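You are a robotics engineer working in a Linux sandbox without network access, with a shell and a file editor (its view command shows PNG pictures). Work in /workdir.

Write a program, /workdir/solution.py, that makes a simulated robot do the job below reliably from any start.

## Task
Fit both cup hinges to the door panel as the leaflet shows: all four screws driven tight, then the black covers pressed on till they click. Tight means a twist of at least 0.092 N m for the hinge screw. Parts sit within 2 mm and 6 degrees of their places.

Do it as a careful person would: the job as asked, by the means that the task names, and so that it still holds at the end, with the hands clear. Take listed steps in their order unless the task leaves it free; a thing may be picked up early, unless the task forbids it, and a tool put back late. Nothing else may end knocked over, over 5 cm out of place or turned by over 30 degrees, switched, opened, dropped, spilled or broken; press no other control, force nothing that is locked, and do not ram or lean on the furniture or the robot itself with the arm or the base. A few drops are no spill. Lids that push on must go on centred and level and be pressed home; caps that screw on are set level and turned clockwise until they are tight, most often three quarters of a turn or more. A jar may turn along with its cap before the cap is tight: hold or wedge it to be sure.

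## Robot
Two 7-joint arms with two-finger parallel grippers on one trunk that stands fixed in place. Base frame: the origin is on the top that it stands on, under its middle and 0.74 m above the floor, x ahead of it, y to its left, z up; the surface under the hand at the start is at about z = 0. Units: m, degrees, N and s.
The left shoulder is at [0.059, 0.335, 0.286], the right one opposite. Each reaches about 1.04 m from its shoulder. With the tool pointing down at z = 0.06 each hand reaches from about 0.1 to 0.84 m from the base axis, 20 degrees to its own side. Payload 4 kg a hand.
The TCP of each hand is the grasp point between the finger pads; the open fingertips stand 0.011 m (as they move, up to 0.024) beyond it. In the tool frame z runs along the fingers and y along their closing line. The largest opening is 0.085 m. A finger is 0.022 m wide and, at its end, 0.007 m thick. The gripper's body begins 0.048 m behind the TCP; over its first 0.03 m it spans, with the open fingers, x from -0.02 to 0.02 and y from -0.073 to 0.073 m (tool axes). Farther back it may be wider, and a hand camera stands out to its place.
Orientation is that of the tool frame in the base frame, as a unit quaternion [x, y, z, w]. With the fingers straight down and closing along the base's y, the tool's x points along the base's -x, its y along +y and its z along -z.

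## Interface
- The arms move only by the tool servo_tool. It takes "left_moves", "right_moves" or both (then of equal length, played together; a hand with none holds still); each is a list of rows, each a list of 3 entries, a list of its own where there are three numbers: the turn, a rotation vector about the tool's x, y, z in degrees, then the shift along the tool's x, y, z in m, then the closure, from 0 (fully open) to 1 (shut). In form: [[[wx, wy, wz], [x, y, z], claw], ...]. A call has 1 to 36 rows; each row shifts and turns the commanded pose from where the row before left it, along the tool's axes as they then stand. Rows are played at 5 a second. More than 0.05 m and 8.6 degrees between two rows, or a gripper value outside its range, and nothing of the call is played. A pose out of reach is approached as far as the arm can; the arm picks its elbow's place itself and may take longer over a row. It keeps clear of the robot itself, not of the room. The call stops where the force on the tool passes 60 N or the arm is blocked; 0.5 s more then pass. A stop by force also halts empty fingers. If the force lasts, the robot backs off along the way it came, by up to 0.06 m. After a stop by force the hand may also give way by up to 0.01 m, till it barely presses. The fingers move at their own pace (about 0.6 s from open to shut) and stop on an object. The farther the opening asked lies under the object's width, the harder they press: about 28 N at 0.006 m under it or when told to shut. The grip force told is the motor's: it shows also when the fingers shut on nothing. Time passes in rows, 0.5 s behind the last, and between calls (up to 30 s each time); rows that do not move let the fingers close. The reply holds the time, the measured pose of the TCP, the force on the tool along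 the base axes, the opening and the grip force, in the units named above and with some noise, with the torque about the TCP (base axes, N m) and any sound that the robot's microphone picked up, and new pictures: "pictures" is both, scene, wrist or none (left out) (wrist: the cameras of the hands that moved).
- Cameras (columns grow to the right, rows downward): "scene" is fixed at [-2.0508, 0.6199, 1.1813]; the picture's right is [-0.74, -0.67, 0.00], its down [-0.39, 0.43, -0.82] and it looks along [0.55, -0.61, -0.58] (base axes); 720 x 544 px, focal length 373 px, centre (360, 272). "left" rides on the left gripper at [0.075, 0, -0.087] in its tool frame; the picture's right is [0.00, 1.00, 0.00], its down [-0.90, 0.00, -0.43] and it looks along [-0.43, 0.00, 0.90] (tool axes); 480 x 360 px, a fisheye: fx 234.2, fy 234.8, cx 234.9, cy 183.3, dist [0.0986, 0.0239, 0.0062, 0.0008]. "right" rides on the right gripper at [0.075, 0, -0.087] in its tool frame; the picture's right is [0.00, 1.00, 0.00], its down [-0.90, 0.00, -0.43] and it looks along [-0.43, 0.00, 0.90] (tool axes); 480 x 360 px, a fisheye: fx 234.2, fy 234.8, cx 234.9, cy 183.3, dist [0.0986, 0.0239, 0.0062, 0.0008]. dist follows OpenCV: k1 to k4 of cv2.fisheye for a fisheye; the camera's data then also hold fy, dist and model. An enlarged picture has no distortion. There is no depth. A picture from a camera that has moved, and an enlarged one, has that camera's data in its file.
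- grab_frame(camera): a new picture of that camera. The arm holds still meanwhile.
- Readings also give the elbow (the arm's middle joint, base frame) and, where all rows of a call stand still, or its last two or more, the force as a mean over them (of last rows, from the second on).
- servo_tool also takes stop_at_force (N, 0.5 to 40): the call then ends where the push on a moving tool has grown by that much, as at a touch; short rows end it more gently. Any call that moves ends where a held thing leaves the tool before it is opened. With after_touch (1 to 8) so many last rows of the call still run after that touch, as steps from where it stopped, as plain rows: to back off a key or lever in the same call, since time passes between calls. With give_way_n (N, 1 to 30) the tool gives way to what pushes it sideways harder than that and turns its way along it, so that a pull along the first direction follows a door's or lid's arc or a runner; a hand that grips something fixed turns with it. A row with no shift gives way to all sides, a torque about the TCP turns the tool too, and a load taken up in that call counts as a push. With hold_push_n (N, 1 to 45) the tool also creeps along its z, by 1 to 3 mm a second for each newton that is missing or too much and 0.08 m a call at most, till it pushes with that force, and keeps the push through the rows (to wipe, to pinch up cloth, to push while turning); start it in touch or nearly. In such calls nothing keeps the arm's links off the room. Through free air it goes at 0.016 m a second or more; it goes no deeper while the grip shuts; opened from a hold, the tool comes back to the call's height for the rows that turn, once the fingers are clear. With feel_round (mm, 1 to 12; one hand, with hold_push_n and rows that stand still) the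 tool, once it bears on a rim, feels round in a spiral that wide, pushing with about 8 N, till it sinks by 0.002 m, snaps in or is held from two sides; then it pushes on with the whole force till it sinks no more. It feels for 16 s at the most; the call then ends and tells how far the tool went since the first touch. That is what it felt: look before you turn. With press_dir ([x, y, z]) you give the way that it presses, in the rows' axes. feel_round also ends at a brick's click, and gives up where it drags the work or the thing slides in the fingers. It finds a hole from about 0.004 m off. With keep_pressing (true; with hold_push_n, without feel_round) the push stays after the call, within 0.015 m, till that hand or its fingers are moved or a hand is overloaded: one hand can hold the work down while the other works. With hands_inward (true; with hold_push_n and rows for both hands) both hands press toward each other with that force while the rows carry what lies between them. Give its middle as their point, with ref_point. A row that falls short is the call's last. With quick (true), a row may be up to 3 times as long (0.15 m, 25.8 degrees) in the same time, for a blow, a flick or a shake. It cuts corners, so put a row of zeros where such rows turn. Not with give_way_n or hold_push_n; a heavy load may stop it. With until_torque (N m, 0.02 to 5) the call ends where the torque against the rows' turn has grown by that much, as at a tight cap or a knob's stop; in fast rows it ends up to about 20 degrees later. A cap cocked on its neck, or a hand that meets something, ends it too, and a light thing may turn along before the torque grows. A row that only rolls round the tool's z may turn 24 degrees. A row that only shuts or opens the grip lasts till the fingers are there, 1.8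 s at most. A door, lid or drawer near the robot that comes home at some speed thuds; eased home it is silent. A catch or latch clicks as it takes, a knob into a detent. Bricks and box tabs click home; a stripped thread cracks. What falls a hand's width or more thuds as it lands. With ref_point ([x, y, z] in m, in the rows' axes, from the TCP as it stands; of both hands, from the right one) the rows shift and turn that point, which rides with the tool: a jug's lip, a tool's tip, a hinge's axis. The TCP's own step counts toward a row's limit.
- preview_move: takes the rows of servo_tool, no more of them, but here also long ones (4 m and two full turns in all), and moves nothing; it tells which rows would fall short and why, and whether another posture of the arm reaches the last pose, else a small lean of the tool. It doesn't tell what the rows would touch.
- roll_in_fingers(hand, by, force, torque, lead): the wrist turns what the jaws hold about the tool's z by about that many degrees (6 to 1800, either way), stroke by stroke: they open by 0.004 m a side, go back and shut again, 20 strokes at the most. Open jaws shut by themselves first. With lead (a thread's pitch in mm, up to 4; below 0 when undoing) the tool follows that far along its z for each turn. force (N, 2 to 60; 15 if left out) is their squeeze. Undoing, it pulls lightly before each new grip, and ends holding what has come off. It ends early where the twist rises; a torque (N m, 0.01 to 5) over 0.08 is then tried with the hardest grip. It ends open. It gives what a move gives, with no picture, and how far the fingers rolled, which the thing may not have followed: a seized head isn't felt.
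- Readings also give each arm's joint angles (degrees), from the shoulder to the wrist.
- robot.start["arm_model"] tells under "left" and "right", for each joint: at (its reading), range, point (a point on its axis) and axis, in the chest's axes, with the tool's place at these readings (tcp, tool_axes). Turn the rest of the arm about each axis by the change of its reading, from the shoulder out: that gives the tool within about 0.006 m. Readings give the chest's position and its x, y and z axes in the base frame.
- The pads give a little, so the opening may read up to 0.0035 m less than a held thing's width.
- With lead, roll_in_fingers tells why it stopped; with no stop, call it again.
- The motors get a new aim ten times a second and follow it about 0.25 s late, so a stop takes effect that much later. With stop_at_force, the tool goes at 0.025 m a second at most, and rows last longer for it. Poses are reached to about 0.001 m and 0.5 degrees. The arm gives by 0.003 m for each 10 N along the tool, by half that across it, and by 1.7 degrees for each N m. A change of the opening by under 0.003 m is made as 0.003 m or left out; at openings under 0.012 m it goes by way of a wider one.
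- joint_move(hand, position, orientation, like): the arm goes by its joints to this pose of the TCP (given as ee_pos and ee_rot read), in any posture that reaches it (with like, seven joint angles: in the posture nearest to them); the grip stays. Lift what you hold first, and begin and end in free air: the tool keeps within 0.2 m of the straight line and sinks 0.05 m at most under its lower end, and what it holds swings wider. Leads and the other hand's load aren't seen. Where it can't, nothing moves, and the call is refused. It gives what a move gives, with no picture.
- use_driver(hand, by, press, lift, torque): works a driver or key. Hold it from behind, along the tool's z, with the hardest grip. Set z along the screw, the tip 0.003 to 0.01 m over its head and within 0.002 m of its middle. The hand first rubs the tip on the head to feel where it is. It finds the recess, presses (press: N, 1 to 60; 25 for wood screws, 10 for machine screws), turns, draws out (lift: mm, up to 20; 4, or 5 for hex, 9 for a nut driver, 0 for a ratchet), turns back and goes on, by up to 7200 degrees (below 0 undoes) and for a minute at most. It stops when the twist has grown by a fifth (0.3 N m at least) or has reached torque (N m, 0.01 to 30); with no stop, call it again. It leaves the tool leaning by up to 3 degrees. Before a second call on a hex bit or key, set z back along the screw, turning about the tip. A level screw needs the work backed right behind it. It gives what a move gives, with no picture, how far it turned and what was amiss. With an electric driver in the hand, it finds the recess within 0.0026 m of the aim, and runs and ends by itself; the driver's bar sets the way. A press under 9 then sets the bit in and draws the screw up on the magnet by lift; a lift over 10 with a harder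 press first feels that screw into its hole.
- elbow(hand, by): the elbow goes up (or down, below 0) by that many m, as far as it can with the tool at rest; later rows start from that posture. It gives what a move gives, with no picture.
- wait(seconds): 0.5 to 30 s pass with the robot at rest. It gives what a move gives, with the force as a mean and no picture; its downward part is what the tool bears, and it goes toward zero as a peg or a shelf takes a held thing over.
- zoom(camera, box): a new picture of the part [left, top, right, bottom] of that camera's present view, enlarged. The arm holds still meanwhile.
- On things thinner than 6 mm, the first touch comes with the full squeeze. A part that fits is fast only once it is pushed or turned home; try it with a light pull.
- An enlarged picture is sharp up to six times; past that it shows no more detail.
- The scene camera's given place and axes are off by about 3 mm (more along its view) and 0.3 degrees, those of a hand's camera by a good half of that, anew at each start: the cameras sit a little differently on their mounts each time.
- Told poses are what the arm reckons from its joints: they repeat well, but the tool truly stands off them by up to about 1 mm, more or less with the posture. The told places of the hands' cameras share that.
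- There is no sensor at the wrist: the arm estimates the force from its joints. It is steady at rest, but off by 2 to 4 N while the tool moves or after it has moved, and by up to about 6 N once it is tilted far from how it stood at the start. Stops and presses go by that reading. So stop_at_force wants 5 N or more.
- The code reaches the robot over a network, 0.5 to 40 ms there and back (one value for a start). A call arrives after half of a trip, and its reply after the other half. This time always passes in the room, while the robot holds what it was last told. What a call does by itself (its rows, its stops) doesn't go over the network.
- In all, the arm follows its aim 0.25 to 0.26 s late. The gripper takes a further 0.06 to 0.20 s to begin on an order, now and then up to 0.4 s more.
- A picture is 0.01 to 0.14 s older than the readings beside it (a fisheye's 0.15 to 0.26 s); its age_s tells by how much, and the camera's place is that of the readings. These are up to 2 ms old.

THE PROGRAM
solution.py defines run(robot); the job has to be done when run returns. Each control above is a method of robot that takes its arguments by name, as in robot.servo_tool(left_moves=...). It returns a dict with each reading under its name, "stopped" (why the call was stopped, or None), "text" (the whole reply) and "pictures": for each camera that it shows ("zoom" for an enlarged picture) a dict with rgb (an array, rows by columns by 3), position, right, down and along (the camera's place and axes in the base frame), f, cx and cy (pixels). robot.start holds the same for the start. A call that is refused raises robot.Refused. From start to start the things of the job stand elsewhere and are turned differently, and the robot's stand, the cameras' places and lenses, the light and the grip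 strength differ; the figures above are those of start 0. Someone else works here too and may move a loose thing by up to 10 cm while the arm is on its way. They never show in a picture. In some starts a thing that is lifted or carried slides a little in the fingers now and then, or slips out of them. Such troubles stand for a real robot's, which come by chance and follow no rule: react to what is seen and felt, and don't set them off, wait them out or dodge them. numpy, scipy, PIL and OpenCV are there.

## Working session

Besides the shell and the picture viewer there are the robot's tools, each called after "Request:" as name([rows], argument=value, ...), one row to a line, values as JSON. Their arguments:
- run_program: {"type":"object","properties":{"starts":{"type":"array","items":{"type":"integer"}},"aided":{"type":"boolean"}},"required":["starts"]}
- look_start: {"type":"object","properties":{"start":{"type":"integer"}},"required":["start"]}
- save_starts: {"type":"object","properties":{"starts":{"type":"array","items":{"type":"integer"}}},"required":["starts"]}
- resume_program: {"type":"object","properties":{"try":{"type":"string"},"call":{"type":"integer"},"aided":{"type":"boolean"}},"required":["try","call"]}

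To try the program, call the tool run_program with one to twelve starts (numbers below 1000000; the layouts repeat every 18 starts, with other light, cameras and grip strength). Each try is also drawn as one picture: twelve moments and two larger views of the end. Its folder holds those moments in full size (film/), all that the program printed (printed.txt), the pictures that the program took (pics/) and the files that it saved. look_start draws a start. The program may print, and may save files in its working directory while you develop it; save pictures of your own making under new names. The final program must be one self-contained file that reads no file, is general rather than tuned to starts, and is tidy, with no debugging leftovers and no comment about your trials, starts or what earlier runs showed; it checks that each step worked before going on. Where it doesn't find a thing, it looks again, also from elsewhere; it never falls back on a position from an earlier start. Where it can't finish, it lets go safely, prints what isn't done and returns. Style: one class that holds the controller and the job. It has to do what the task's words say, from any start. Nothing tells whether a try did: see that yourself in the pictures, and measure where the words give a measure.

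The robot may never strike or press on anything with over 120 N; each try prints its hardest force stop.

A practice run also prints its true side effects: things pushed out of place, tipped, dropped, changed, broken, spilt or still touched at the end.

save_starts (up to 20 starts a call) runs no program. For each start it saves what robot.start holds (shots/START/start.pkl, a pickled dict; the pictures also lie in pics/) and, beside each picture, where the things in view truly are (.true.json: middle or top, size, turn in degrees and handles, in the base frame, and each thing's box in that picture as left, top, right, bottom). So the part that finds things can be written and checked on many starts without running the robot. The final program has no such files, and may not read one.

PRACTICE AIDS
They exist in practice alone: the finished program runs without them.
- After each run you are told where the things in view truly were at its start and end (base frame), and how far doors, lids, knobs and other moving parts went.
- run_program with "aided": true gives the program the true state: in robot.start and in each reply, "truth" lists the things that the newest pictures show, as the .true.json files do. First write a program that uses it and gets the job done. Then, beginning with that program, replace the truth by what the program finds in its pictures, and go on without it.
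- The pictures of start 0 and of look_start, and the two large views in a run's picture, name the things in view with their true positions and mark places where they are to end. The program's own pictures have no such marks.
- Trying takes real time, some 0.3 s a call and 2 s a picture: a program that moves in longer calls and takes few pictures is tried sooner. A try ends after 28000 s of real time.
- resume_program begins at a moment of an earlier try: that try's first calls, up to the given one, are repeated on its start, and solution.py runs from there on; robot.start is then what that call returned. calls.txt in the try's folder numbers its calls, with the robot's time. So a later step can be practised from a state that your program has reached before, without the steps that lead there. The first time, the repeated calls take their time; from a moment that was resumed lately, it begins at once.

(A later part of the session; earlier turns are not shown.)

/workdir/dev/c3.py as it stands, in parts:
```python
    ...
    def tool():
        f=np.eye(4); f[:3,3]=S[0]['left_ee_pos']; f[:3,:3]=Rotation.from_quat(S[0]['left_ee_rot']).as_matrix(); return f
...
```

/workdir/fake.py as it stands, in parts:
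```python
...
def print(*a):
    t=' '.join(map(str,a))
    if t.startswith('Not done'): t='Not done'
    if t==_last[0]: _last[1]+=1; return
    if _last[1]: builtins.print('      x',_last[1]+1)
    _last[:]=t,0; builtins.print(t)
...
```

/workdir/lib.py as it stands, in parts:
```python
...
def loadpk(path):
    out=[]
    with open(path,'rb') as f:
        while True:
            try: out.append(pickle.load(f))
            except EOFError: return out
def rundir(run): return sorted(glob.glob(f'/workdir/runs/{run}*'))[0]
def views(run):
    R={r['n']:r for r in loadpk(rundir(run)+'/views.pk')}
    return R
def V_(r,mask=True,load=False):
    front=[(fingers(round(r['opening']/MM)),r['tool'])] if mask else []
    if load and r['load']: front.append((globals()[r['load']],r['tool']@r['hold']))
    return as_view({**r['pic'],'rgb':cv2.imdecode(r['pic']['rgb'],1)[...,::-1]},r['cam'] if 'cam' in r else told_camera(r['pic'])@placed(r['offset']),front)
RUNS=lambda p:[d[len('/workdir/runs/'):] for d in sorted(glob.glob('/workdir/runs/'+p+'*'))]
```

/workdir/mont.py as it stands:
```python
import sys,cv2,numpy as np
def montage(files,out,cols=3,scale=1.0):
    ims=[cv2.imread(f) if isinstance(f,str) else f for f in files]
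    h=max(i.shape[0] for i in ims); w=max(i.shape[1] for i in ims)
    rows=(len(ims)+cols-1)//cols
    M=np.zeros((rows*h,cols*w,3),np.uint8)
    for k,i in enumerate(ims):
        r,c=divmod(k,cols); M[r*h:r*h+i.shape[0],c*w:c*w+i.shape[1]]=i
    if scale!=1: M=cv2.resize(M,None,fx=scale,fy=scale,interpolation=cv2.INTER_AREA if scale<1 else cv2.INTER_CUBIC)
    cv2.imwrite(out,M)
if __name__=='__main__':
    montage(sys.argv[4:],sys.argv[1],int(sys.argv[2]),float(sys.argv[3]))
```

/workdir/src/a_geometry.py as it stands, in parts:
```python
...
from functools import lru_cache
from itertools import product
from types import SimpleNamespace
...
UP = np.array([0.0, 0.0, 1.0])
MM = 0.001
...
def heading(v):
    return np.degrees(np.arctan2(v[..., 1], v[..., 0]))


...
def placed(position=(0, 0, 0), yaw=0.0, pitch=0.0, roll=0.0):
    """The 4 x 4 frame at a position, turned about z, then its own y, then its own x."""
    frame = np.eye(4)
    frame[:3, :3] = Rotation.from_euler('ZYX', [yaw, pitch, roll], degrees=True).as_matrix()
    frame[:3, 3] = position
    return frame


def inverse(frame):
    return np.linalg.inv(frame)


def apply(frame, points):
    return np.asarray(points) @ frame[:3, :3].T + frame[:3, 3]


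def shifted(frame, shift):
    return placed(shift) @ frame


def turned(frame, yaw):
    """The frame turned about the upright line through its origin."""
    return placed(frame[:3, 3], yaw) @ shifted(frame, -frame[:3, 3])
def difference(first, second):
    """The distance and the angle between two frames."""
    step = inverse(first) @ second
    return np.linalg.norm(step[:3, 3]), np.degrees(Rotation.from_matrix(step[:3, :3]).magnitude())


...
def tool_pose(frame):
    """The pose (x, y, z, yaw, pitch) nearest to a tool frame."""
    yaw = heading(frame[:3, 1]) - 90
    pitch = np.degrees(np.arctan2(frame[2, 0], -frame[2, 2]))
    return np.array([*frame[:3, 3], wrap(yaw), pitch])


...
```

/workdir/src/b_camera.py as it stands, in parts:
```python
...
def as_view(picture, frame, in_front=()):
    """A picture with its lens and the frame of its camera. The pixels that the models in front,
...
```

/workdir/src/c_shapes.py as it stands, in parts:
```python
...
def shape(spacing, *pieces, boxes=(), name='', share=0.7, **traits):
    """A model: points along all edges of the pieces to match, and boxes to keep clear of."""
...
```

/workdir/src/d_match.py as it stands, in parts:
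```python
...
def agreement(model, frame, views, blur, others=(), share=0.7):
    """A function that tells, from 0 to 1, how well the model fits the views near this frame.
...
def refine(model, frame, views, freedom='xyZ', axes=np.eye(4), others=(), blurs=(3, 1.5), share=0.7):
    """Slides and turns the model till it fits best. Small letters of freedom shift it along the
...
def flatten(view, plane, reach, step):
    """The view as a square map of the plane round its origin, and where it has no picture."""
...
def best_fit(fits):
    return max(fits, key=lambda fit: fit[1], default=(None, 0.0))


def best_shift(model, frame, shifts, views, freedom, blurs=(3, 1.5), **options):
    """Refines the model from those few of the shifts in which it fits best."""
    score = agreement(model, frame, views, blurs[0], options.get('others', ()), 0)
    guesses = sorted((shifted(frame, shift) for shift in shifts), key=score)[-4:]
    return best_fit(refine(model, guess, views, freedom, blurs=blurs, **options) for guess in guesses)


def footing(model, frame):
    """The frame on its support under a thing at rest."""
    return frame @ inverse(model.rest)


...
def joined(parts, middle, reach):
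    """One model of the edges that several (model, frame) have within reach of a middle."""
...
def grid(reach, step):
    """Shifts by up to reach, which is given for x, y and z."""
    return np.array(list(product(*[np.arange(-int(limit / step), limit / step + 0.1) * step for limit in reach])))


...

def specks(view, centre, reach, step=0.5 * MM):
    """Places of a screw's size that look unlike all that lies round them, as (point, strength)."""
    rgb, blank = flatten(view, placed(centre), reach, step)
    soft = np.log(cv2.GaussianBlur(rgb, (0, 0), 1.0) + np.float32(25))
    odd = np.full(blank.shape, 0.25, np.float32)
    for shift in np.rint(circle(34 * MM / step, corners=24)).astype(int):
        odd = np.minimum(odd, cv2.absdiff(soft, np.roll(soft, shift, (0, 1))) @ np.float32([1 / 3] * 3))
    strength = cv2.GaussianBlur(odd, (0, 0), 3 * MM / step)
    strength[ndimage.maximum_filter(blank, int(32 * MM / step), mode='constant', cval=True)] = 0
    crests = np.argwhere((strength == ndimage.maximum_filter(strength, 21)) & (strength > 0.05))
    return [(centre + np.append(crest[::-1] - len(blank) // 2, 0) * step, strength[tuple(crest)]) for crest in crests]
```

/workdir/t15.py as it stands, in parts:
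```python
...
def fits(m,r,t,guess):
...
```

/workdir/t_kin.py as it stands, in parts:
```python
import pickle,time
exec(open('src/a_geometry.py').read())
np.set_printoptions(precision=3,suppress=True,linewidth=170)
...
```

```bash
cd /workdir && cat dev/log.py lib.py lg.sh; cat t28.py t30.py; cat fk.sh; ls runs
```

```text
# ======== development harness (not part of the final program)
import pickle, time, functools, traceback, os
_LOG = open('log.txt', 'w'); _T0 = time.time(); _J = [None]; _N = [0, 0]
HINGE1, HINGE2 = HINGES[1:3]
def _w(*a):
    t = _J[0].state.get('time', 0) if _J[0] else 0
    _LOG.write('%6.1f c%-4d ' % (t, _N[0]) + ' '.join(str(x) for x in a) + '\n'); _LOG.flush()
def _d(f): return '(%.1f %.1f %.1f|%.1f %.1f %.1f)' % (*(f[:3, 3] * 1000), *Rotation.from_matrix(f[:3, :3]).as_euler('ZYX', degrees=True))
def _p(f): return '(%.1f %.1f %.1f|%.0f %.0f)' % (*(f[:3, 3] * 1000), *tool_pose(f)[3:])
def _name(m): return next((k for k, v in globals().items() if v is m and k.isupper()), 'joined')
_CTX = []; _QUIET = ('choose', 'feel', 'hover', 'travel', 'insert', 'note')
def _wrap(name):
    f = getattr(HingeFitter, name)
    @functools.wraps(f)
    def g(self, *a, **k):
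        _J[0] = self; _CTX.append(name); t = time.time()
        if name not in _QUIET: _w('>' * len(_CTX), name, self.hand[0], *[getattr(x, 'name', '') for x in a if isinstance(x, Item)])
        try: r = f(self, *a, **k)
        except Trouble as e:
            if not hasattr(e, 'said'): e.said = 1; _w('!! TROUBLE in', name, ':', e)
            raise
        finally: _CTX.pop()
        if name == 'choose': _w('   choose', len(a[0]), 'finite', sum(o.cost < np.inf for o in a[0]), '->', r and (r.hand, round(r.total, 2), [_p(s[0]) for s in r.stops]), '%.1fs' % (time.time() - t))
        if name == 'travel': _w('   at', self.hand[0], _p(self.tool()), 'J', self.reading('joint angles').round().astype(int).tolist())
        if name in ('feel', 'hover'): _w('  ', name, r, _p(self.tool()), 'F', self.reading('force').tolist(), 'load', self.load and _d(self.tool() @ self.load.hold))
        if name in ('take', 'locate_load') and self.load: _w('   hold', r, _d(self.load.hold), 'off', _d(inverse(self.load.grasp.hold) @ self.load.hold), 'open', self.reading('opening'))
        if name in ('locate', 'locate_driver', 'locate_screw', 'locate_load', 'take') and not r: _w('!! FALSE from', name)
        if name == 'locate_screw' and r: _w('   screw seat', _d(inverse(self.flange(a[0].cup, a[0].y)) @ a[0].screw.seat))
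        if name == 'calibrate': _w('   mount', _d(self.mount[self.hand]))
        if name == 'find_parts':
            for th in self.things[3:]:
                if th.model.name: _w('    thing', _name(th.model), _d(th.frame), round(float(th.score), 2), 'fitted' * (th.seat is not None))
        return r
    setattr(HingeFitter, name, g)
for _n in '''calibrate park travel choose feel hover insert look_at find find_furnishings find_parts survey search locate locate_driver locate_panel locate_load locate_screw
 fetch take bring set_down put_aside fit_hinge stand_screw drive_screw withdraw return_driver fit_cover release start_afresh let_go'''.split(): _wrap(_n)
_call0 = HingeFitter.call
def _call(self, name, **k):
    _J[0] = self; r = _call0(self, name, **k); _N[0] += 1
    if name in ('zoom', 'grab_frame'):
        pic = r['pictures']['zoom' if name == 'zoom' else k['camera']]
        _N[1] += 1; tr = [t for t in r.get('truth', []) or []]
        rec = dict(n=_N[1], call=_N[0], ctx=list(_CTX), hand=self.hand, tool=self.tool(), opening=float(self.reading('opening')), cam=self.tool() @ self.mount[self.hand], truth=tr,
                   pic={**pic, 'rgb': cv2.imencode('.jpg', np.ascontiguousarray(np.asarray(pic['rgb'], np.uint8)[..., ::-1]), [cv2.IMWRITE_JPEG_QUALITY, 97, cv2.IMWRITE_JPEG_SAMPLING_FACTOR, cv2.IMWRITE_JPEG_SAMPLING_FACTOR_444])[1]},
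                   hold=self.load and self.load.hold.copy(), load=self.load and _name(self.load.thing.model), things=[(_name(t.model), t.frame.copy(), None if t.seat is None else t.seat.copy()) for t in self.things])
        with open('views.pk', 'ab') as f: pickle.dump(rec, f)
        if _CTX and _CTX[-1] not in ('survey', 'search', 'calibrate', 'find'):
            _w('   view', _N[1], [(t['name'].split()[-1], *[round(c * 1000) for c in t['centre']], t.get('yaw'), t.get('tilt')) for t in tr if any(s in t['name'] for s in ('hinge screw', 'cup hinge', 'cover', 'laminated', 'tool block')) or t['name'] == 'electric cross screwdriver'] if tr else '')
    elif name == 'preview_move':
        if f'{self.hand} hand would fall short' in r: _w('!! preview', r['text'][:200].replace('\n', ' '))
    elif r.get('stopped') or r.get('heard') or name not in ('servo_tool', 'wait') or (_CTX and _CTX[-1] in ('withdraw', 'fit_cover')):
        _w('   *', name, 'stop:', (r.get('stopped') or '')[:90], 'heard:', r.get('heard'), 'turned', r.get('turned'), _p(self.tool()), 'F', self.reading('force').tolist(), 'T', self.reading('wrist_torque').tolist(), 'open', self.reading('opening'))
        if name == 'use_driver': _w('   text', r['text'][:100].replace('\n', ' '), {a: b for a, b in r.items() if not a.startswith(('left', 'right', 'chest', 'text', 'pictures', 'truth'))})
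    return r
HingeFitter.call = _call
_DEPTH = [0]
def _wrapf(name):
    f = globals()[name]
    def g(*a, **k):
        _DEPTH[0] += 1
        try: r = f(*a, **k)
        finally: _DEPTH[0] -= 1
        if not _DEPTH[0] and _CTX and _CTX[-1] not in ('find_parts',) and r[0] is not None:
            m = _name(a[0]) if isinstance(a[0], Item) else 'ORANGE'
            _w('   fit', 'v%d' % _N[1], name, m, _d(r[0]), '%.2f' % r[1], 'from', _d(a[1]) if isinstance(a[1], np.ndarray) and a[1].shape == (4, 4) else '')
            with open('fits.pk', 'ab') as o: pickle.dump(dict(n=_N[1], ctx=list(_CTX), model=m, frame=r[0], score=r[1], guess=a[1] if isinstance(a[1], np.ndarray) else None), o)
        return r
    globals()[name] = g
for _n in ('refine', 'match', 'sweep', 'orange_handle', 'best_shift'): _wrapf(_n)
_glitter0 = glitter
def glitter(*a):
    r = _glitter0(*a); _w('   glitter %.3f' % r); return r
_run0 = run
def run(robot):
    try: _run0(robot)
    except Exception: _w(traceback.format_exc()); print(traceback.format_exc()[-120:])
    _w('END real', round(time.time() - _T0), 'cpu', round(time.process_time()))
    print('sim', _J[0].state.get('time'), 'real', round(time.time() - _T0), 'calls', _N)
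import glob,pickle,time,json,os,sys
for f in sorted(glob.glob('/workdir/src/[a-m]_*.py')): exec(compile(open(f).read(),f,'exec'))
from mont import montage
np.set_printoptions(precision=4,suppress=True,linewidth=170)
def old(run,n): return as_view(pickle.load(open(glob.glob(f'runs/{run}*/v{n:03d}_*.pkl')[0],'rb'))['pic'])
def draw(view,items,scale=2,others=(),text=''):
    im=cv2.resize(view.rgb[...,::-1],None,fx=scale,fy=scale,interpolation=cv2.INTER_CUBIC)
    for k,(m,f) in enumerate(items):
        p,_,_=outline(m,f,view,others)
        for u in (project(view,apply(f,p))+0.5)*scale-0.5:
            if abs(u).max()<5000: cv2.circle(im,(int(u[0]*16),int(u[1]*16)),12,(0,255,0),-1,cv2.LINE_AA,4)
    cv2.putText(im,text,(3,14),0,0.5,(0,255,255),1)
    return im
def desc(f): return (f[:3,3]*1000).round(2).tolist(), Rotation.from_matrix(f[:3,:3]).as_euler('ZYX',degrees=True).round(1).tolist()
def rec(run): return pickle.load(open(glob.glob(f'runs/{run}*/views.pkl')[0],'rb'))
def ground(v,z,px=(240,240)):
    d=v.frame[:3,:3]@np.array([*((np.array(px)-v.centre)/v.focus),1]); return v.frame[:3,3]+d*(z-v.frame[2,3])/d[2]
def truth(V,name):
    return list({tuple(t['centre']):t for v in V for t in v['truth'] if t['name'].startswith(name)}.values())
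def loadpk(path):
    out=[]
    with open(path,'rb') as f:
        while True:
            try: out.append(pickle.load(f))
            except EOFError: return out
def rundir(run): return sorted(glob.glob(f'/workdir/runs/{run}*'))[0]
def views(run):
    R={r['n']:r for r in loadpk(rundir(run)+'/views.pk')}
    return R
def V_(r,mask=True,load=False):
    front=[(fingers(round(r['opening']/MM)),r['tool'])] if mask else []
    if load and r['load']: front.append((globals()[r['load']],r['tool']@r['hold']))
    return as_view({**r['pic'],'rgb':cv2.imdecode(r['pic']['rgb'],1)[...,::-1]},r['cam'] if 'cam' in r else told_camera(r['pic'])@placed(r['offset']),front)
RUNS=lambda p:[d[len('/workdir/runs/'):] for d in sorted(glob.glob('/workdir/runs/'+p+'*'))]
#!/bin/bash
# lg.sh RUN [from] [to] : condensed log
f=$(ls -d /workdir/runs/$1*|head -1)/log.txt
grep -v -E 'thing SCREW.* 0\.0[0-9] ' $f | grep -v -e 'thing PANEL' -e 'thing LEAF' -e 'thing RACK' -e 'thing SCREW_B' -e 'thing BLOCK' -e 'thing DRIVER' -e ' view ' -e 'look_at' -e ' choose ' -e '> release' -e '> locate' -e 'refine PANEL' -e 'sweep' -e '> park' -e '\* elbow' -e '> fetch' -e '> bring' -e '> take' -e '> withdraw' -e '\* servo_tool stop:  heard: None' -e ' text ' | awk -v a=${2:-0} -v b=${3:-99999} '$1>=a && $1<=b' | sed -e 's/stopped in row/row/; s/the force on the tool changed by as much as was asked; the//; s/heard: None//; s/turned None//; s/  */ /g; s/ from (.*//; s/ T \[.*//; s/\* servo_tool stop: row . of .*(/* (/' | cut -c1-${W:-170}
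from lib import *
HINGE1,HINGE2=HINGES[1:3]
G=pickle.load(open('/tmp/tiles.pk','rb')); step=.5*MM
def disc(d): return cv2.getStructuringElement(cv2.MORPH_ELLIPSE,(d,d))
def feats(view,centre,reach):
    rgb,blank=flatten(view,placed(centre),reach,step)
    L=np.log(cv2.GaussianBlur(rgb,(0,0),.7)+np.float32(25)); g=L.mean(2)
    soft=np.log(cv2.GaussianBlur(rgb,(0,0),1.0)+np.float32(25))
    odd=np.full(blank.shape,.25,np.float32)
    for sh in np.rint(circle(34*MM/step,corners=24)).astype(int): odd=np.minimum(odd,cv2.absdiff(soft,np.roll(soft,sh,(0,1)))@np.float32([1/3]*3))
    odd=cv2.GaussianBlur(odd,(0,0),6)
    F=dict(odd=odd)
    for d in (9,15):
        m=(cv2.morphologyEx(L,cv2.MORPH_CLOSE,disc(d))-cv2.morphologyEx(L,cv2.MORPH_OPEN,disc(d))).mean(2)
        F['m%d'%d]=cv2.GaussianBlur(np.minimum(cv2.morphologyEx(m,cv2.MORPH_OPEN,disc(7)),.6),(0,0),5)
    gx,gy=cv2.Sobel(g,-1,1,0),cv2.Sobel(g,-1,0,1)
    e=np.sqrt(np.maximum(cv2.cornerMinEigenVal(g,5),0)); F['eig']=cv2.GaussianBlur(np.minimum(e,.04),(0,0),6)
    F['eig2']=cv2.GaussianBlur(cv2.morphologyEx(e,cv2.MORPH_OPEN,disc(7)),(0,0),5)
    F['eig3']=cv2.GaussianBlur(cv2.morphologyEx(np.sqrt(np.maximum(cv2.cornerMinEigenVal(g,3),0)),cv2.MORPH_OPEN,disc(5)),(0,0),5)
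    bad=ndimage.maximum_filter(blank,int(20*MM/step),mode='constant',cval=True)
    return F,bad
res={}; ALL=[]
for grp in G:
    things=[Item(model=globals()[m],frame=f,seat=s) for m,f,s in grp['things'] if m in globals() and m not in('joined',) and not(m=='SCREW' and s is None)]
    panel=next(t for t in things if t.model is PANEL); wall=next(t for t in things if t.model is WALL)
    screens=boxes_of(t for t in things if t.model is not PANEL and not(t.model is COVER and t.seat is None))
    C={}
    for r in grp['recs']:
        v=V_(r,load=True); centre=ground(v,0.004); centre[:2]=centre[:2].round(3); eye=v.frame[:3,3]
        F,bad=feats(v,centre,.12)
        T=[eye+(np.array(t)-eye)*(eye[2]-.004)/(eye[2]-t[2]-.001) for t in grp['truth']]
        for k,S in F.items():
            S=S*~bad
            for c in np.argwhere((S==ndimage.maximum_filter(S,25))&(S>.12*{'o':.2,'m':.4,'e':.03}[k[0]])):
                p=centre+np.append(c[::-1]-len(S)//2,0)*step
                if screened(p,eye,screens,3*MM) or not -.07<p[0]<wall.frame[0,3]: continue
                top=eye+(p-eye)*(eye[2]-.018)/(eye[2]-.004); loc=apply(inverse(panel.frame),top)[:2]*1000
                if min(np.linalg.norm(loc-q) for q in CUPS)<22 or min(np.linalg.norm(loc-[x-9.5,y+d]) for x,y in CUPS for d in HOLES_Y)<5: continue
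                lab=next((i for i,t in enumerate(T) if np.linalg.norm((t-p)[:2])<.012),-1)
                C.setdefault(k,[]).append((float(S[tuple(c)]),lab,p,r['n']))
                if k=='m15': ALL.append((grp['run'],r['n'],lab,p,{q:float(F[q][tuple(c)]) for q in F}))
    grp['C']=C
    for k,c in C.items():
        tr=[max((s for s,l,_,_ in c if l==i),default=0) for i in range(len(grp['truth']))]
        res.setdefault(k,[]).append((grp['run'],grp['ns'][0],grp['kind'],tr,sorted((s for s,l,_,_ in c if l<0),reverse=True)))
for k,rr in res.items():
    tr=np.array([s for r in rr if r[2]=='survey' for s in r[3]]); fa=np.array([s for r in rr if r[2]=='survey' for s in r[4]]); med=np.median(tr)
    print(k,'true/med lowest',np.sort(tr/med)[:6].round(2),'false top',np.sort(fa/med)[::-1][[0,1,2,5,10,20,40]].round(2),'med %.3f'%med,'beaten',sum(s<f for r in rr if r[2]=='survey' for s in r[3] for f in r[4]))
pickle.dump((res,ALL,[(g['run'],g['kind'],g['C']) for g in G]),open('/tmp/det.pk','wb'))
from lib import *
import re
HINGE1,HINGE2=HINGES[1:3]
for run in RUNS('027'):
    R=views(run); L=open(rundir(run)+'/log.txt').read().split('\n')
    for i,l in enumerate(L):
        m=re.search(r'fit v(\d+) refine joined',l)
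        if not m: continue
        n=int(m.group(1)); r=R[n]
        if r['ctx'][0]!=sys.argv[1] or not r['load']: continue
        t=None
        for k in range(i+1,i+14):
            if 'feel True' in L[k]: t=re.findall(r'[-\d.]+',L[k].split('load')[1]); break
        if not t: continue
        ok='snap' in ' '.join(L[k:k+16]) if sys.argv[1]=='fit_cover' else 'TROUBLE' not in L[k+1]
        P=next(f for m,f,s in r['things'] if m=='PANEL'); parts=[(PANEL,np.eye(4))]+[(globals()[m],s) for m,f,s in r['things'] if s is not None]
        wide,near=V_(R[n-1],load=True),V_(r,load=True); pt=apply(inverse(P),ground(near,.018))
        f0,_=best_shift(joined(parts,pt,.12),P,grid((.012,.012,0),1.5*MM),[wide],'xyZ',share=0); f1,_=refine(joined(parts,pt,.03),f0,[near],'xy',share=.4)
        a,_=refine(joined(parts,pt,.12),f1,[wide],'xyzZ',share=0,blurs=(2,1,1))
        b,_=refine(joined(parts,pt,.036),f1,[near],'xyzZ',share=0,blurs=(3,1.5,1.5))
        c,_=refine(joined(parts,pt,.12),f1,[near,wide],'xyzZ',share=0,blurs=(2,1.2,1.2))
        d=lambda f:((apply(f,pt)-apply(f1,pt))*1000).round(1)
        print(run[-2:],n,r['hand'][0],'ok  ' if ok else 'MISS','touch',t[2],'wide',d(a),'near',d(b),'both',d(c),'yaw %.1f'%(heading(b[:3,0])-heading(f1[:3,0])))
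#!/bin/bash
cd /workdir; ./build.sh dev/log.py >/dev/null
timeout 570 python fake.py 0 1 2 3 4 5 6 7 8 > /tmp/f1.txt 2>&1 & timeout 570 python fake.py 9 10 11 12 13 14 15 16 17 > /tmp/f2.txt 2>&1; wait; cat /tmp/f1.txt /tmp/f2.txt | cut -c1-160
002_start0
003_start0
004_start0
005_start0
006_start0
007_start0
008_start0
009_start0
010_start0
011_start0
012_start0
013_start0
014_start0
015_start19
015_start25
016_start36
016_start37
016_start38
016_start39
016_start40
016_start41
016_start42
016_start43
016_start44
017_start0
018_start36
018_start37
018_start38
018_start39
019_start36
020_start36
020_start37
020_start39
020_start40
020_start42
020_start44
021_start42
022_start42
023_start44
024_start44
025_start60
025_start61
025_start62
025_start63
025_start64
025_start65
025_start66
025_start67
025_start68
025_start69
025_start70
025_start71
026_start60
027_start59
027_start61
027_start62
027_start63
027_start64
027_start65
027_start66
027_start67
027_start68
027_start69
027_start70
027_start71
028_start59
029_start59
030_start59
031_start59
```

```bash
cd /workdir && cp -r src src_ctx7 && python - <<'E'
import re
p='src/a_geometry.py'; s=open(p).read()
s=s.replace('''def shifted(frame, shift):
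    return placed(shift) @ frame
''','''def shifted(frame, shift):
    """The frame moved by a shift; rows of shifts give rows of frames."""
    step = np.zeros(np.shape(shift)[:-1] + (4, 4))
    step[..., :3, 3] = shift
    return frame + step
''')
open(p,'w').write(s)
p='src/d_match.py'; s=open(p).read()
a=s.index('def best_shift'); b=s.index('def footing')
s=s[:a]+'''def best_guess(model, guesses, views, freedom, blurs=(3, 1.5), **options):
    """Refines the model from those few of the guessed frames in which it fits best."""
    ranked = []
    for _, group in groupby(guesses, lambda guess: guess[:3, :3].tobytes()):
        frames = list(group)
        score = agreement(model, frames[len(frames) // 2], views, blurs[0], options.get('others', ()), 0)
        ranked += [(score(frame), frame) for frame in frames]
    ranked.sort(key=lambda pair: -pair[0])
    return best_fit(refine(model, frame, views, freedom, blurs=blurs, **options) for _, frame in ranked[:5])


'''+s[b:]
a=s.index('def specks')
s=s[:a]+'''def specks(view, centre, reach, step=0.5 * MM):
    """Places of a screw's size that have detail in all directions, as (point, strength)."""
    rgb, blank = flatten(view, placed(centre), reach, step)
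    light = np.log(cv2.GaussianBlur(rgb, (0, 0), 0.7) + np.float32(25)).mean(2)
    detail = np.sqrt(np.maximum(cv2.cornerMinEigenVal(light, 5), 0))
    detail = cv2.morphologyEx(detail, cv2.MORPH_OPEN, cv2.getStructuringElement(cv2.MORPH_ELLIPSE, (7, 7)))
    strength = 4 * cv2.GaussianBlur(detail, (0, 0), 5)
    crests = (strength == ndimage.maximum_filter(strength, 25)) & (strength > 0.07)
    crests &= ~ndimage.maximum_filter(blank, int(20 * MM / step), mode='constant', cval=True)
    return [(centre + np.append(crest[::-1] - len(blank) // 2, 0) * step, strength[tuple(crest)])
            for crest in np.argwhere(crests)]
'''
open(p,'w').write(s)
p='src/a_geometry.py'; s=open(p).read()
s=s.replace('from itertools import product','from itertools import groupby, product')
open(p,'w').write(s)
E
cat > t31.py <<'E'
from lib import *
HINGE1,HINGE2=HINGES[1:3]
for run in RUNS('027')+RUNS('020'):
    R=views(run); S=[r for r in R.values() if r['ctx'] and r['ctx'][0]=='survey' and r['pic'].get('dist') is not None]
    if 'cam' not in S[0]: continue
    V=[as_view({**r['pic'],'rgb':cv2.imdecode(r['pic']['rgb'],1)[:205,:,::-1]},r['cam']) for r in S]
    T=[t for r in S for t in r['truth'] if 'tool block' in t['name']][0]; tc=np.array(T['centre'])*1000
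    nxt=next(r for r in R.values() if any(m=='DRIVER' for m,f,s in r['things'])); f0=next(f for m,f,s in nxt['things'] if m=='DRIVER')
    t=time.time()
    both=joined([(BLOCK,np.eye(4)),(DRIVER,DRIVER.rest)],UP*.1,1)
    g=footing(DRIVER,f0)
    f1,s1=best_guess(both,shifted(g,grid((.02,.02,0),2*MM)),V,'xy',(2,1),share=0); t1=time.time()-t
    f2,s2=refine(both,f1,V,'xyZ',blurs=(1.5,1),share=0)
    e=lambda f:(f[:2,3]*1000-tc[:2]).round(1)
    print(run,len(V),'orange',e(f0),'edge',e(f1),round(s1,2),'%.1fs'%t1,e(f2),round(heading(f2[:3,0]),1),T.get('yaw'))
E
python t31.py; W=200 ./lg.sh 027_start63 | tail -32; grep -E '\* servo_tool' runs/027_start63/log.txt | tail -14 | cut -c1-150
```

```text
027_start59 8 orange [ 1.4 -1.4] edge [1.2 0.1] 0.39 0.7s [1.1 0.3] 0.1 0.0
027_start61 7 orange [ 7.7 -6.8] edge [-0.2 -2. ] 0.47 0.6s [-0.2 -1.4] 0.4 0.0
027_start62 7 orange [ 1.2 -2.7] edge [ 0.6 -1.1] 0.48 0.6s [ 0.6 -1. ] 0.1 0.0
027_start63 7 orange [ 8.3 -8.4] edge [-0.6 -0.8] 0.44 0.5s [-0.6 -0.9] -0.1 0.0
027_start64 7 orange [-1.1 -5.6] edge [-0.  -2.2] 0.53 0.5s [ 0.  -2.1] 0.5 0.0
027_start65 7 orange [2.1 0.2] edge [ 1.2 -3. ] 0.35 0.5s [ 1.2 -0.6] -1.3 0.0
027_start66 7 orange [ 8.3 -7.5] edge [ 0.4 -2.1] 0.55 0.5s [ 0.4 -2.1] 0.0 0.0
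027_start67 7 orange [-3.  -1.1] edge [ 0.2 -0.7] 0.47 0.5s [ 0.2 -0.7] 0.0 0.0
027_start68 7 orange [  3.7 -11.5] edge [ 0.4 -1.6] 0.5 0.5s [ 0.4 -1.6] -0.2 0.0
027_start69 7 orange [ 0.5 -3.2] edge [ 0. -2.] 0.54 0.5s [ 0. -2.] 0.1 0.0
027_start70 7 orange [ 2.7 -4.8] edge [ 0.4 -1.7] 0.5 0.5s [ 0.4 -1.8] -0.2 0.0
027_start71 7 orange [ 4.8 -5.6] edge [-0.4 -0.5] 0.43 0.5s [-0.4 -0.4] 0.2 0.0
020_start36 7 orange [ 1.3 -4.8] edge [-0.1 -1.9] 0.55 0.5s [-0.  -1.8] -0.6 0.0
020_start37 7 orange [-0.9 -4.6] edge [-0.4 -2. ] 0.54 0.5s [-0.4 -2. ] 0.0 0.0
020_start39 7 orange [ 2.1 -5.4] edge [ 0.6 -1.9] 0.49 0.5s [ 0.6 -1.9] -0.1 0.0
020_start40 7 orange [16.   5.3] edge [ 0.8 -0.5] 0.45 0.5s [ 0.9 -0.5] -0.3 0.0
020_start42 7 orange [ 4.9 -5.2] edge [-0.4 -0.9] 0.48 0.5s [-0.4 -0.9] -0.1 0.0
020_start44 7 orange [  6.4 -10.1] edge [ 0.6 -2.6] 0.44 0.6s [ 0.6 -2.7] -0.1 0.0
 811.6 c521 fit v119 refine COVER (189.2 -69.1 -10.5|-82.0 3.7 2.4) 0.37
 811.6 c521 fit v119 refine COVER (184.1 -70.1 -1.0|-83.8 0.9 1.0) 0.76
 811.6 c521 fit v119 refine COVER (178.6 -69.9 7.5|-83.9 2.1 -1.7) 0.59
 816.5 c523 feel False (183.4 -70.0 28.7|6 0) F [-0.8, -1.3, -0.1] load None
 821.2 c526 hold True (0.4 0.0 26.2|-90.0 0.0 -180.0) off (-0.0 -0.4 -0.0|0.0 0.0 0.0) open 0.0227
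 821.2 c526 >>> set_down l
 824.6 c528 at l (321.7 -7.7 84.1|90 0) J [69, 34, 25, 109, -22, 41, 59]
 828.5 c530 feel False (321.9 -6.9 48.7|90 -0) F [-0.5, -1.7, 0.0] load (321.9 -7.2 22.5|0.2 -0.1 0.2)
 829.6 c531 hover True (321.5 -7.5 48.4|90 0) F [-1.6, -0.9, -1.4] load (321.5 -8.0 22.2|0.2 0.0 -0.3)
 832.0 c532 * servo_tool stop: row 9 (left hand): c (321.4 -7.9 44.2|90 0) F [-0.1, -1.4, 0.3]
 833.1 c533 feel True (321.4 -7.9 44.2|90 0) F [0.0, -1.2, -0.1] load (321.4 -8.4 18.0|0.2 0.0 -0.3)
 841.8 c538 at l (321.6 -7.5 77.9|-0 0) J [51, 34, -1, 108, 1, 38, 127]
 843.5 c540 fit v120 match COVER (321.9 -7.5 18.0|-0.1 0.0 0.0) 0.65
 843.5 c540 fit v120 refine COVER (322.6 -8.1 16.8|0.1 -0.4 0.2) 0.71
 843.5 c540 fit v120 refine COVER (321.5 -8.6 18.9|0.5 -0.2 1.3) 0.73
 843.5 c540 fit v120 refine COVER (320.5 -9.1 21.2|-0.7 -0.8 -1.2) 0.66
 848.4 c542 feel False (321.6 -7.4 39.5|-0 0) F [-0.8, -1.3, -0.4] load None
 852.9 c545 hold True (-0.4 0.0 19.6|180.0 0.0 180.0) off (0.4 0.0 -0.1|0.0 0.0 0.0) open 0.0659
 855.5 c547 at l (388.3 166.3 111.4|-0 0) J [24, 24, -3, 118, 1, 38, 153]
 855.5 c548 fit v121 best_shift COVER (389.2 166.1 91.7|-0.2 0.7 -0.3) 0.74
 855.5 c548 hold True (-0.9 -0.1 19.7|180.0 -0.6 -180.0) off (0.9 -0.1 -0.2|0.0 0.6 0.0) open 0.0659
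 855.5 c550 fit v123 best_shift joined (331.6 82.4 0.0|-0.4 0.0 0.0) 0.56
 855.5 c550 fit v123 refine joined (331.4 82.4 0.0|-0.4 0.0 0.0) 0.44
 860.8 c553 feel False (399.5 166.4 47.5|-0 -1) F [-0.4, -0.1, -2.2] load (400.7 166.3 27.8|-0.1 -0.2 0.0)
 861.9 c554 hover True (399.0 167.2 46.4|-0 -0) F [-2.0, -1.2, -0.5] load (400.1 167.2 26.7|-0.1 0.2 0.1)
 864.8 c555 * servo_tool stop: row 12 (left hand): (398.9 167.2 39.3|-0 -0) F [-0.7, -0.1, -0.8]
 865.9 c556 feel True (398.9 167.1 39.3|-0 -0) F [-0.7, 0.0, -1.0] load (400.0 167.1 19.6|-0.1 0.2 0.1)
 874.7 c564 * servo_tool stop: heard: snap (399.5 166.9 37.5|-0 -0) F [-6.5, 2.3, 22.1]
 880.2 c566 > start_afresh l
 889.7 c569 at l (268.4 630.5 347.5|-125 0) J [-23, 8, 38, 92, -5, 82, 6]
 893.1 c571 * joint_move stop: (268.2 630.2 350.1|-125 0) F [0.0, -0.5, -0.2]
 893.1 c571 END real 994 cpu 76
 781.7 c500     * servo_tool stop:  heard: None turned None (399.5 -3.0 38.5|-1 0) F [-1.2, 3.0, 16.0] T [-0.01, 0.12, 0.05] open 0.0659
 782.8 c501     * servo_tool stop:  heard: None turned None (399.5 -3.0 38.4|-1 -0) F [-2.1, 4.0, 20.1] T [0.02, 0.09, 0.04] open 0.0659
 784.0 c502     * servo_tool stop:  heard: snap turned None (399.8 -3.0 37.5|-1 0) F [-2.9, 5.0, 20.3] T [-0.03, 0.13, 0.03] open 0.0659
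 832.0 c532     * servo_tool stop: stopped in row 9 (left hand): the force on the tool changed by as much as was asked; the c heard: None turned None 
 858.0 c551     * servo_tool stop:  heard: None turned None (386.5 168.0 57.7|-0 -0) F [-0.1, 0.3, 0.3] T [-0.04, 0.04, -0.13] open 0.0659
 864.8 c555     * servo_tool stop: stopped in row 12 (left hand): the force on the tool changed by as much as was asked; the  heard: None turned None 
 867.0 c557     * servo_tool stop:  heard: None turned None (398.9 167.1 39.3|-0 -0) F [-1.2, 0.0, 1.2] T [-0.07, -0.02, -0.07] open 0.0659
 868.1 c558     * servo_tool stop:  heard: None turned None (398.9 167.1 39.2|-0 -0) F [-2.3, 0.8, 6.0] T [-0.15, -0.05, -0.08] open 0.0659
 869.2 c559     * servo_tool stop:  heard: None turned None (399.0 167.1 39.2|-0 -0) F [-2.7, 1.2, 8.2] T [-0.23, -0.05, -0.09] open 0.0659
 870.3 c560     * servo_tool stop:  heard: None turned None (399.1 167.2 39.0|-0 -1) F [-3.5, 2.1, 12.6] T [-0.4, -0.07, -0.12] open 0.0659
 871.4 c561     * servo_tool stop:  heard: None turned None (399.7 166.8 38.5|-0 -0) F [-3.8, 1.2, 15.8] T [-0.02, 0.06, 0.1] open 0.0659
 872.5 c562     * servo_tool stop:  heard: None turned None (399.8 166.7 38.4|0 -0) F [-3.5, 1.3, 18.3] T [0.0, 0.05, 0.12] open 0.0659
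 873.6 c563     * servo_tool stop:  heard: None turned None (399.8 166.7 38.3|0 -1) F [-4.0, 1.7, 20.5] T [0.02, 0.02, 0.14] open 0.0659
 874.7 c564     * servo_tool stop:  heard: snap turned None (399.5 166.9 37.5|-0 -0) F [-6.5, 2.3, 22.1] T [0.0, -0.04, 0.07] open 0.0659
```

```bash
cd /workdir && cat > t32.py <<'E'
from lib import *
HINGE1,HINGE2=HINGES[1:3]
for run in RUNS('027'):
    R=views(run); F=loadpk(rundir(run)+'/fits.pk'); first=None
    for n,r in R.items():
        if not r['load']: first=None
        if not(r['ctx'] and r['ctx'][-1]=='locate_load' and r['load'].startswith('HINGE')): continue
        first=r['hold'] if first is None else first
        model=globals()[r['load']]; tool=r['tool']; v=V_(r)
        g=min(model.grasps,key=lambda g:sum(np.multiply(difference(g.hold,first),(1000,1))))
        old=next(f for f in F if f['n']==n)
        t=time.time()
        axes=placed(yaw=tool_pose(tool)[3]); pivot=placed(g.spot)
        shifts=(grid((6*MM,0,0),1.5*MM)[:,None]-UP*np.linspace(-.4,1,71)[:,None]*model.play).reshape(-1,3)@axes[:3,:3].T
        guesses=np.vstack([shifted(tool@pivot@placed(pitch=a)@inverse(pivot)@first,shifts) for a in range(-28,29,7)])
        f,s=best_guess(model,guesses,[v],model.freedom,(5,3,1.5),axes=axes,share=0); t=time.time()-t
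        c=apply(f,[0,0,.0375])*1000; T=[x for x in r['truth'] if 'cup hinge' in x['name']]
        T=min(T,key=lambda x:np.linalg.norm(np.array(x['centre'])*1000-c)) if T else None
        tilt=lambda f:np.degrees(np.arccos(f[2,2]))
        print(run[-2:],n,r['load'][5:],'old %.2f'%old['score'],'new %.2f'%s,'diff %.1fmm %.1f'%(difference(f,old['frame'])[0]*1000,difference(f,old['frame'])[1]),'tilt %.0f'%tilt(f),'true',T and T.get('tilt'),T and (np.array(T['centre'])*1000-c).round(),'slip %.0f'%(np.linalg.norm(apply(inverse(f)@tool,g.spot)-apply(inverse(first),g.spot))*1000),'%.1fs'%t)
E
python t32.py
```

```text
59 30  old 0.41 new 0.44 diff 0.5mm 0.5 tilt 0 true 0 [-1. -0. -1.] slip 1 0.4s
59 35  old 0.57 new 0.59 diff 0.1mm 0.2 tilt 0 true 0 [-1. -0. -1.] slip 1 0.5s
61 29  old 0.52 new 0.56 diff 0.1mm 0.0 tilt 1 true 1 [ 1. -0.  0.] slip 1 0.5s
61 40  old 0.45 new 0.48 diff 0.5mm 0.4 tilt 0 true 0 [ 0.  1. -0.] slip 1 0.4s
62 29  old 0.48 new 0.52 diff 0.2mm 0.2 tilt 0 true 1 [-1. -1. -1.] slip 1 0.4s
62 34  old 0.47 new 0.53 diff 1.7mm 0.7 tilt 1 true 1 [-1. -0. -1.] slip 1 0.4s
63 29  old 0.58 new 0.61 diff 0.3mm 0.3 tilt 0 true 0 [-0. -0.  0.] slip 0 0.5s
63 34  old 0.58 new 0.61 diff 0.0mm 0.0 tilt 1 true 0 [-1. -0. -1.] slip 1 0.4s
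64 29  old 0.36 new 0.54 diff 2.4mm 9.0 tilt 13 true 13 [ 0. -0. -1.] slip 15 0.4s
64 32  old 0.35 new 0.51 diff 2.7mm 10.4 tilt 10 true 9 [ 0. -0.  1.] slip 16 0.4s
64 35  old 0.34 new 0.55 diff 3.6mm 12.2 tilt 10 true 10 [-0. -1. -0.] slip 15 0.4s
64 38  old 0.36 new 0.54 diff 4.0mm 14.1 tilt 13 true 12 [ 0. -1. -1.] slip 15 0.4s
64 42  old 0.59 new 0.61 diff 0.0mm 0.0 tilt 1 true 1 [ 0. -1. -1.] slip 1 0.4s
64 47  old 0.52 new 0.55 diff 0.3mm 0.4 tilt 0 true 0 [-0.  0.  0.] slip 0 0.5s
65 29  old 0.48 new 0.49 diff 0.2mm 0.1 tilt 1 true 0 [-0.  1. -2.] slip 2 0.4s
65 34  old 0.46 new 0.50 diff 0.5mm 0.3 tilt 2 true 1 [-1.  1. -1.] slip 2 0.4s
66 29  old 0.51 new 0.55 diff 0.0mm 0.1 tilt 0 true 0 [ 0.  1. -1.] slip 0 0.5s
66 34  old 0.40 new 0.48 diff 4.5mm 0.8 tilt 0 true 0 [1. 1. 1.] slip 1 0.4s
66 37  old 0.39 new 0.47 diff 4.3mm 1.5 tilt 1 true 1 [0. 0. 1.] slip 1 0.4s
66 40  old 0.38 new 0.46 diff 4.2mm 1.5 tilt 2 true 2 [1. 1. 0.] slip 1 0.4s
66 43  old 0.39 new 0.47 diff 4.0mm 1.6 tilt 1 true 1 [0. 1. 0.] slip 1 0.4s
66 47  old 0.43 new 0.49 diff 0.6mm 0.4 tilt 0 true 0 [0. 0. 0.] slip 0 0.4s
67 29  old 0.37 new 0.43 diff 1.0mm 0.7 tilt 1 true 1 [-0. -0. -2.] slip 1 0.4s
67 32  old 0.45 new 0.51 diff 1.0mm 0.6 tilt 0 true 0 [-0. -0. -0.] slip 5 0.5s
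67 37  old 0.17 new 0.39 diff 16.2mm 21.7 tilt 21 true 22 [-0.  1. -0.] slip 31 0.6s
67 45 1 old 0.37 new 0.43 diff 0.0mm 0.1 tilt 1 true 1 [ 1. -1.  0.] slip 1 0.6s
68 29  old 0.56 new 0.60 diff 0.3mm 0.0 tilt 0 true 0 [-0.  0. -0.] slip 1 0.6s
68 34  old 0.49 new 0.53 diff 1.7mm 1.1 tilt 1 true 0 [ 0. -1.  1.] slip 1 0.4s
69 29  old 0.59 new 0.61 diff 0.1mm 0.1 tilt 0 true 0 [ 0. -1. -0.] slip 0 0.4s
69 34  old 0.47 new 0.47 diff 0.4mm 0.3 tilt 0 true 0 [-0.  0. -1.] slip 3 0.4s
70 29  old 0.45 new 0.54 diff 0.2mm 0.8 tilt 1 true 1 [-1. -1.  0.] slip 1 0.5s
70 34  old 0.57 new 0.60 diff 0.1mm 0.2 tilt 1 true 1 [ 0.  0. -0.] slip 1 0.4s
71 29  old 0.48 new 0.53 diff 0.4mm 0.1 tilt 0 true 0 [-1.  0.  0.] slip 0 0.4s
71 34  old 0.50 new 0.54 diff 0.1mm 0.1 tilt 1 true 0 [-0. -0.  0.] slip 0 0.4s
```

```bash
cd /workdir && grep -n -E 'TROUBLE|FALSE' runs/027_start62/log.txt | cut -c1-130 | head -20; python - <<'E'
from lib import *
R=views('027_start62')
for n,r in R.items():
    T=[(t['name'][-7:],[round(c*1000) for c in t['centre']],t.get('tilt')) for t in r['truth'] if 'hinge screw' in t['name'] and t['centre'][2]>.02 and 10<(t.get('tilt') or 0)<75]
    if T and not (r['load']=='SCREW' and len(T)==1 and T[0][1][2]>34): print(n,r['ctx'][-2:],r['load'],T)
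E
```

```text
188: 190.2 c136  !! TROUBLE in hover : the screw slipped out of the fingers
260: 238.2 c171  !! TROUBLE in travel : the screw slipped out of the fingers
375: 368.3 c255  !! TROUBLE in insert : the screw did not go in
394: 392.0 c277  !! TROUBLE in insert : the screw did not go in
442: 474.6 c331  !! TROUBLE in insert : the screw did not go in
461: 497.3 c352  !! TROUBLE in insert : the screw did not go in
480: 511.3 c365  !! TROUBLE in insert : the screw did not go in
499: 525.0 c378  !! TROUBLE in insert : the screw did not go in
547: 607.8 c433  !! TROUBLE in insert : the screw did not go in
566: 632.7 c456  !! TROUBLE in insert : the screw did not go in
585: 648.8 c471  !! TROUBLE in insert : the screw did not go in
604: 673.8 c494  !! TROUBLE in insert : the screw did not go in
652: 757.6 c550  !! TROUBLE in insert : the screw did not go in
671: 782.2 c573  !! TROUBLE in insert : the screw did not go in
690: 807.5 c596  !! TROUBLE in insert : the screw did not go in
709: 832.2 c619  !! TROUBLE in insert : the screw did not go in
43 ['fetch', 'search'] None [('e screw', [369, 17, 24], 48)]
44 ['fetch', 'search'] None [('e screw', [369, 17, 24], 48)]
45 ['fetch', 'search'] None [('e screw', [369, 17, 24], 48)]
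46 ['fetch', 'search'] None [('e screw', [369, 17, 24], 48)]
47 ['fetch', 'search'] None [('e screw', [369, 17, 24], 48)]
48 ['fetch', 'locate'] None [('e screw', [369, 17, 24], 48)]
49 ['take', 'locate'] None [('e screw', [369, 17, 24], 48)]
50 ['fetch', 'search'] None [('e screw', [369, 17, 24], 48)]
51 ['fetch', 'search'] None [('e screw', [369, 17, 24], 48)]
52 ['fetch', 'search'] None [('e screw', [369, 17, 24], 48)]
53 ['fetch', 'search'] None [('e screw', [369, 17, 24], 48)]
54 ['fetch', 'search'] None [('e screw', [369, 17, 24], 48)]
55 ['fetch', 'locate'] None [('e screw', [369, 17, 24], 48)]
56 ['take', 'locate'] None [('e screw', [369, 17, 24], 48)]
57 ['fetch', 'locate'] None [('e screw', [369, 17, 24], 48)]
58 ['take', 'locate'] None [('e screw', [369, 17, 24], 48)]
59 ['stand_screw', 'locate_load'] SCREW [('e screw', [369, 17, 24], 48)]
60 ['stand_screw', 'locate_panel'] SCREW [('e screw', [369, 17, 24], 48)]
61 ['stand_screw', 'locate_panel'] SCREW [('e screw', [369, 17, 24], 48)]
62 ['stand_screw', 'locate_load'] SCREW [('e screw', [369, 19, 24], 34)]
63 ['stand_screw', 'locate_panel'] SCREW [('e screw', [369, 19, 24], 34)]
64 ['stand_screw', 'locate_panel'] SCREW [('e screw', [369, 19, 24], 34)]
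65 ['fetch', 'locate'] None [('e screw', [369, 19, 24], 37)]
66 ['take', 'locate'] None [('e screw', [369, 19, 24], 37)]
67 ['stand_screw', 'locate_load'] SCREW [('e screw', [369, 19, 24], 35)]
68 ['stand_screw', 'locate_panel'] SCREW [('e screw', [369, 19, 24], 35)]
69 ['stand_screw', 'locate_panel'] SCREW [('e screw', [369, 19, 24], 35)]
70 ['stand_screw', 'locate_load'] SCREW [('e screw', [369, 19, 24], 33)]
71 ['stand_screw', 'locate_panel'] SCREW [('e screw', [369, 19, 24], 33)]
72 ['stand_screw', 'locate_panel'] SCREW [('e screw', [369, 19, 24], 33)]
73 ['stand_screw', 'locate_load'] SCREW [('e screw', [369, 19, 24], 29)]
74 ['stand_screw', 'locate_panel'] SCREW [('e screw', [369, 19, 24], 29)]
75 ['stand_screw', 'locate_panel'] SCREW [('e screw', [369, 19, 24], 29)]
76 ['stand_screw', 'locate_load'] SCREW [('e screw', [370, 19, 24], 34)]
77 ['stand_screw', 'locate_panel'] SCREW [('e screw', [370, 19, 24], 34)]
78 ['stand_screw', 'locate_panel'] SCREW [('e screw', [370, 19, 24], 34)]
79 ['fetch', 'locate'] None [('e screw', [369, 19, 24], 34)]
80 ['take', 'locate'] None [('e screw', [369, 19, 24], 34)]
81 ['stand_screw', 'locate_load'] SCREW [('e screw', [370, 19, 24], 35)]
82 ['stand_screw', 'locate_panel'] SCREW [('e screw', [370, 19, 24], 35)]
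83 ['stand_screw', 'locate_panel'] SCREW [('e screw', [370, 19, 24], 35)]
84 ['stand_screw', 'locate_load'] SCREW [('e screw', [370, 20, 24], 34)]
85 ['stand_screw', 'locate_panel'] SCREW [('e screw', [370, 20, 24], 34)]
86 ['stand_screw', 'locate_panel'] SCREW [('e screw', [370, 20, 24], 34)]
87 ['stand_screw', 'locate_load'] SCREW [('e screw', [367, -12, 50], 12), ('e screw', [370, 20, 24], 32)]
88 ['stand_screw', 'locate_panel'] SCREW [('e screw', [367, -12, 50], 12), ('e screw', [370, 20, 24], 32)]
89 ['stand_screw', 'locate_panel'] SCREW [('e screw', [367, -12, 50], 12), ('e screw', [370, 20, 24], 32)]
90 ['stand_screw', 'locate_load'] SCREW [('e screw', [366, 48, 50], 12), ('e screw', [371, 20, 24], 36)]
91 ['stand_screw', 'locate_panel'] SCREW [('e screw', [366, 48, 50], 12), ('e screw', [371, 20, 24], 36)]
92 ['stand_screw', 'locate_panel'] SCREW [('e screw', [366, 48, 50], 12), ('e screw', [371, 20, 24], 36)]
93 ['fetch', 'locate'] None [('e screw', [371, 20, 24], 33)]
94 ['take', 'locate'] None [('e screw', [371, 20, 24], 33)]
95 ['stand_screw', 'locate_load'] SCREW [('e screw', [371, 20, 24], 33)]
96 ['stand_screw', 'locate_panel'] SCREW [('e screw', [371, 20, 24], 33)]
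97 ['stand_screw', 'locate_panel'] SCREW [('e screw', [371, 20, 24], 33)]
98 ['stand_screw', 'locate_load'] SCREW [('e screw', [372, 21, 24], 32)]
99 ['stand_screw', 'locate_panel'] SCREW [('e screw', [372, 21, 24], 32)]
100 ['stand_screw', 'locate_panel'] SCREW [('e screw', [372, 21, 24], 32)]
101 ['stand_screw', 'locate_load'] SCREW [('e screw', [373, 22, 24], 35)]
102 ['stand_screw', 'locate_panel'] SCREW [('e screw', [373, 22, 24], 35)]
103 ['stand_screw', 'locate_panel'] SCREW [('e screw', [373, 22, 24], 35)]
104 ['stand_screw', 'locate_load'] SCREW [('e screw', [374, 21, 24], 35)]
105 ['stand_screw', 'locate_panel'] SCREW [('e screw', [374, 21, 24], 35)]
106 ['stand_screw', 'locate_panel'] SCREW [('e screw', [374, 21, 24], 35)]
```

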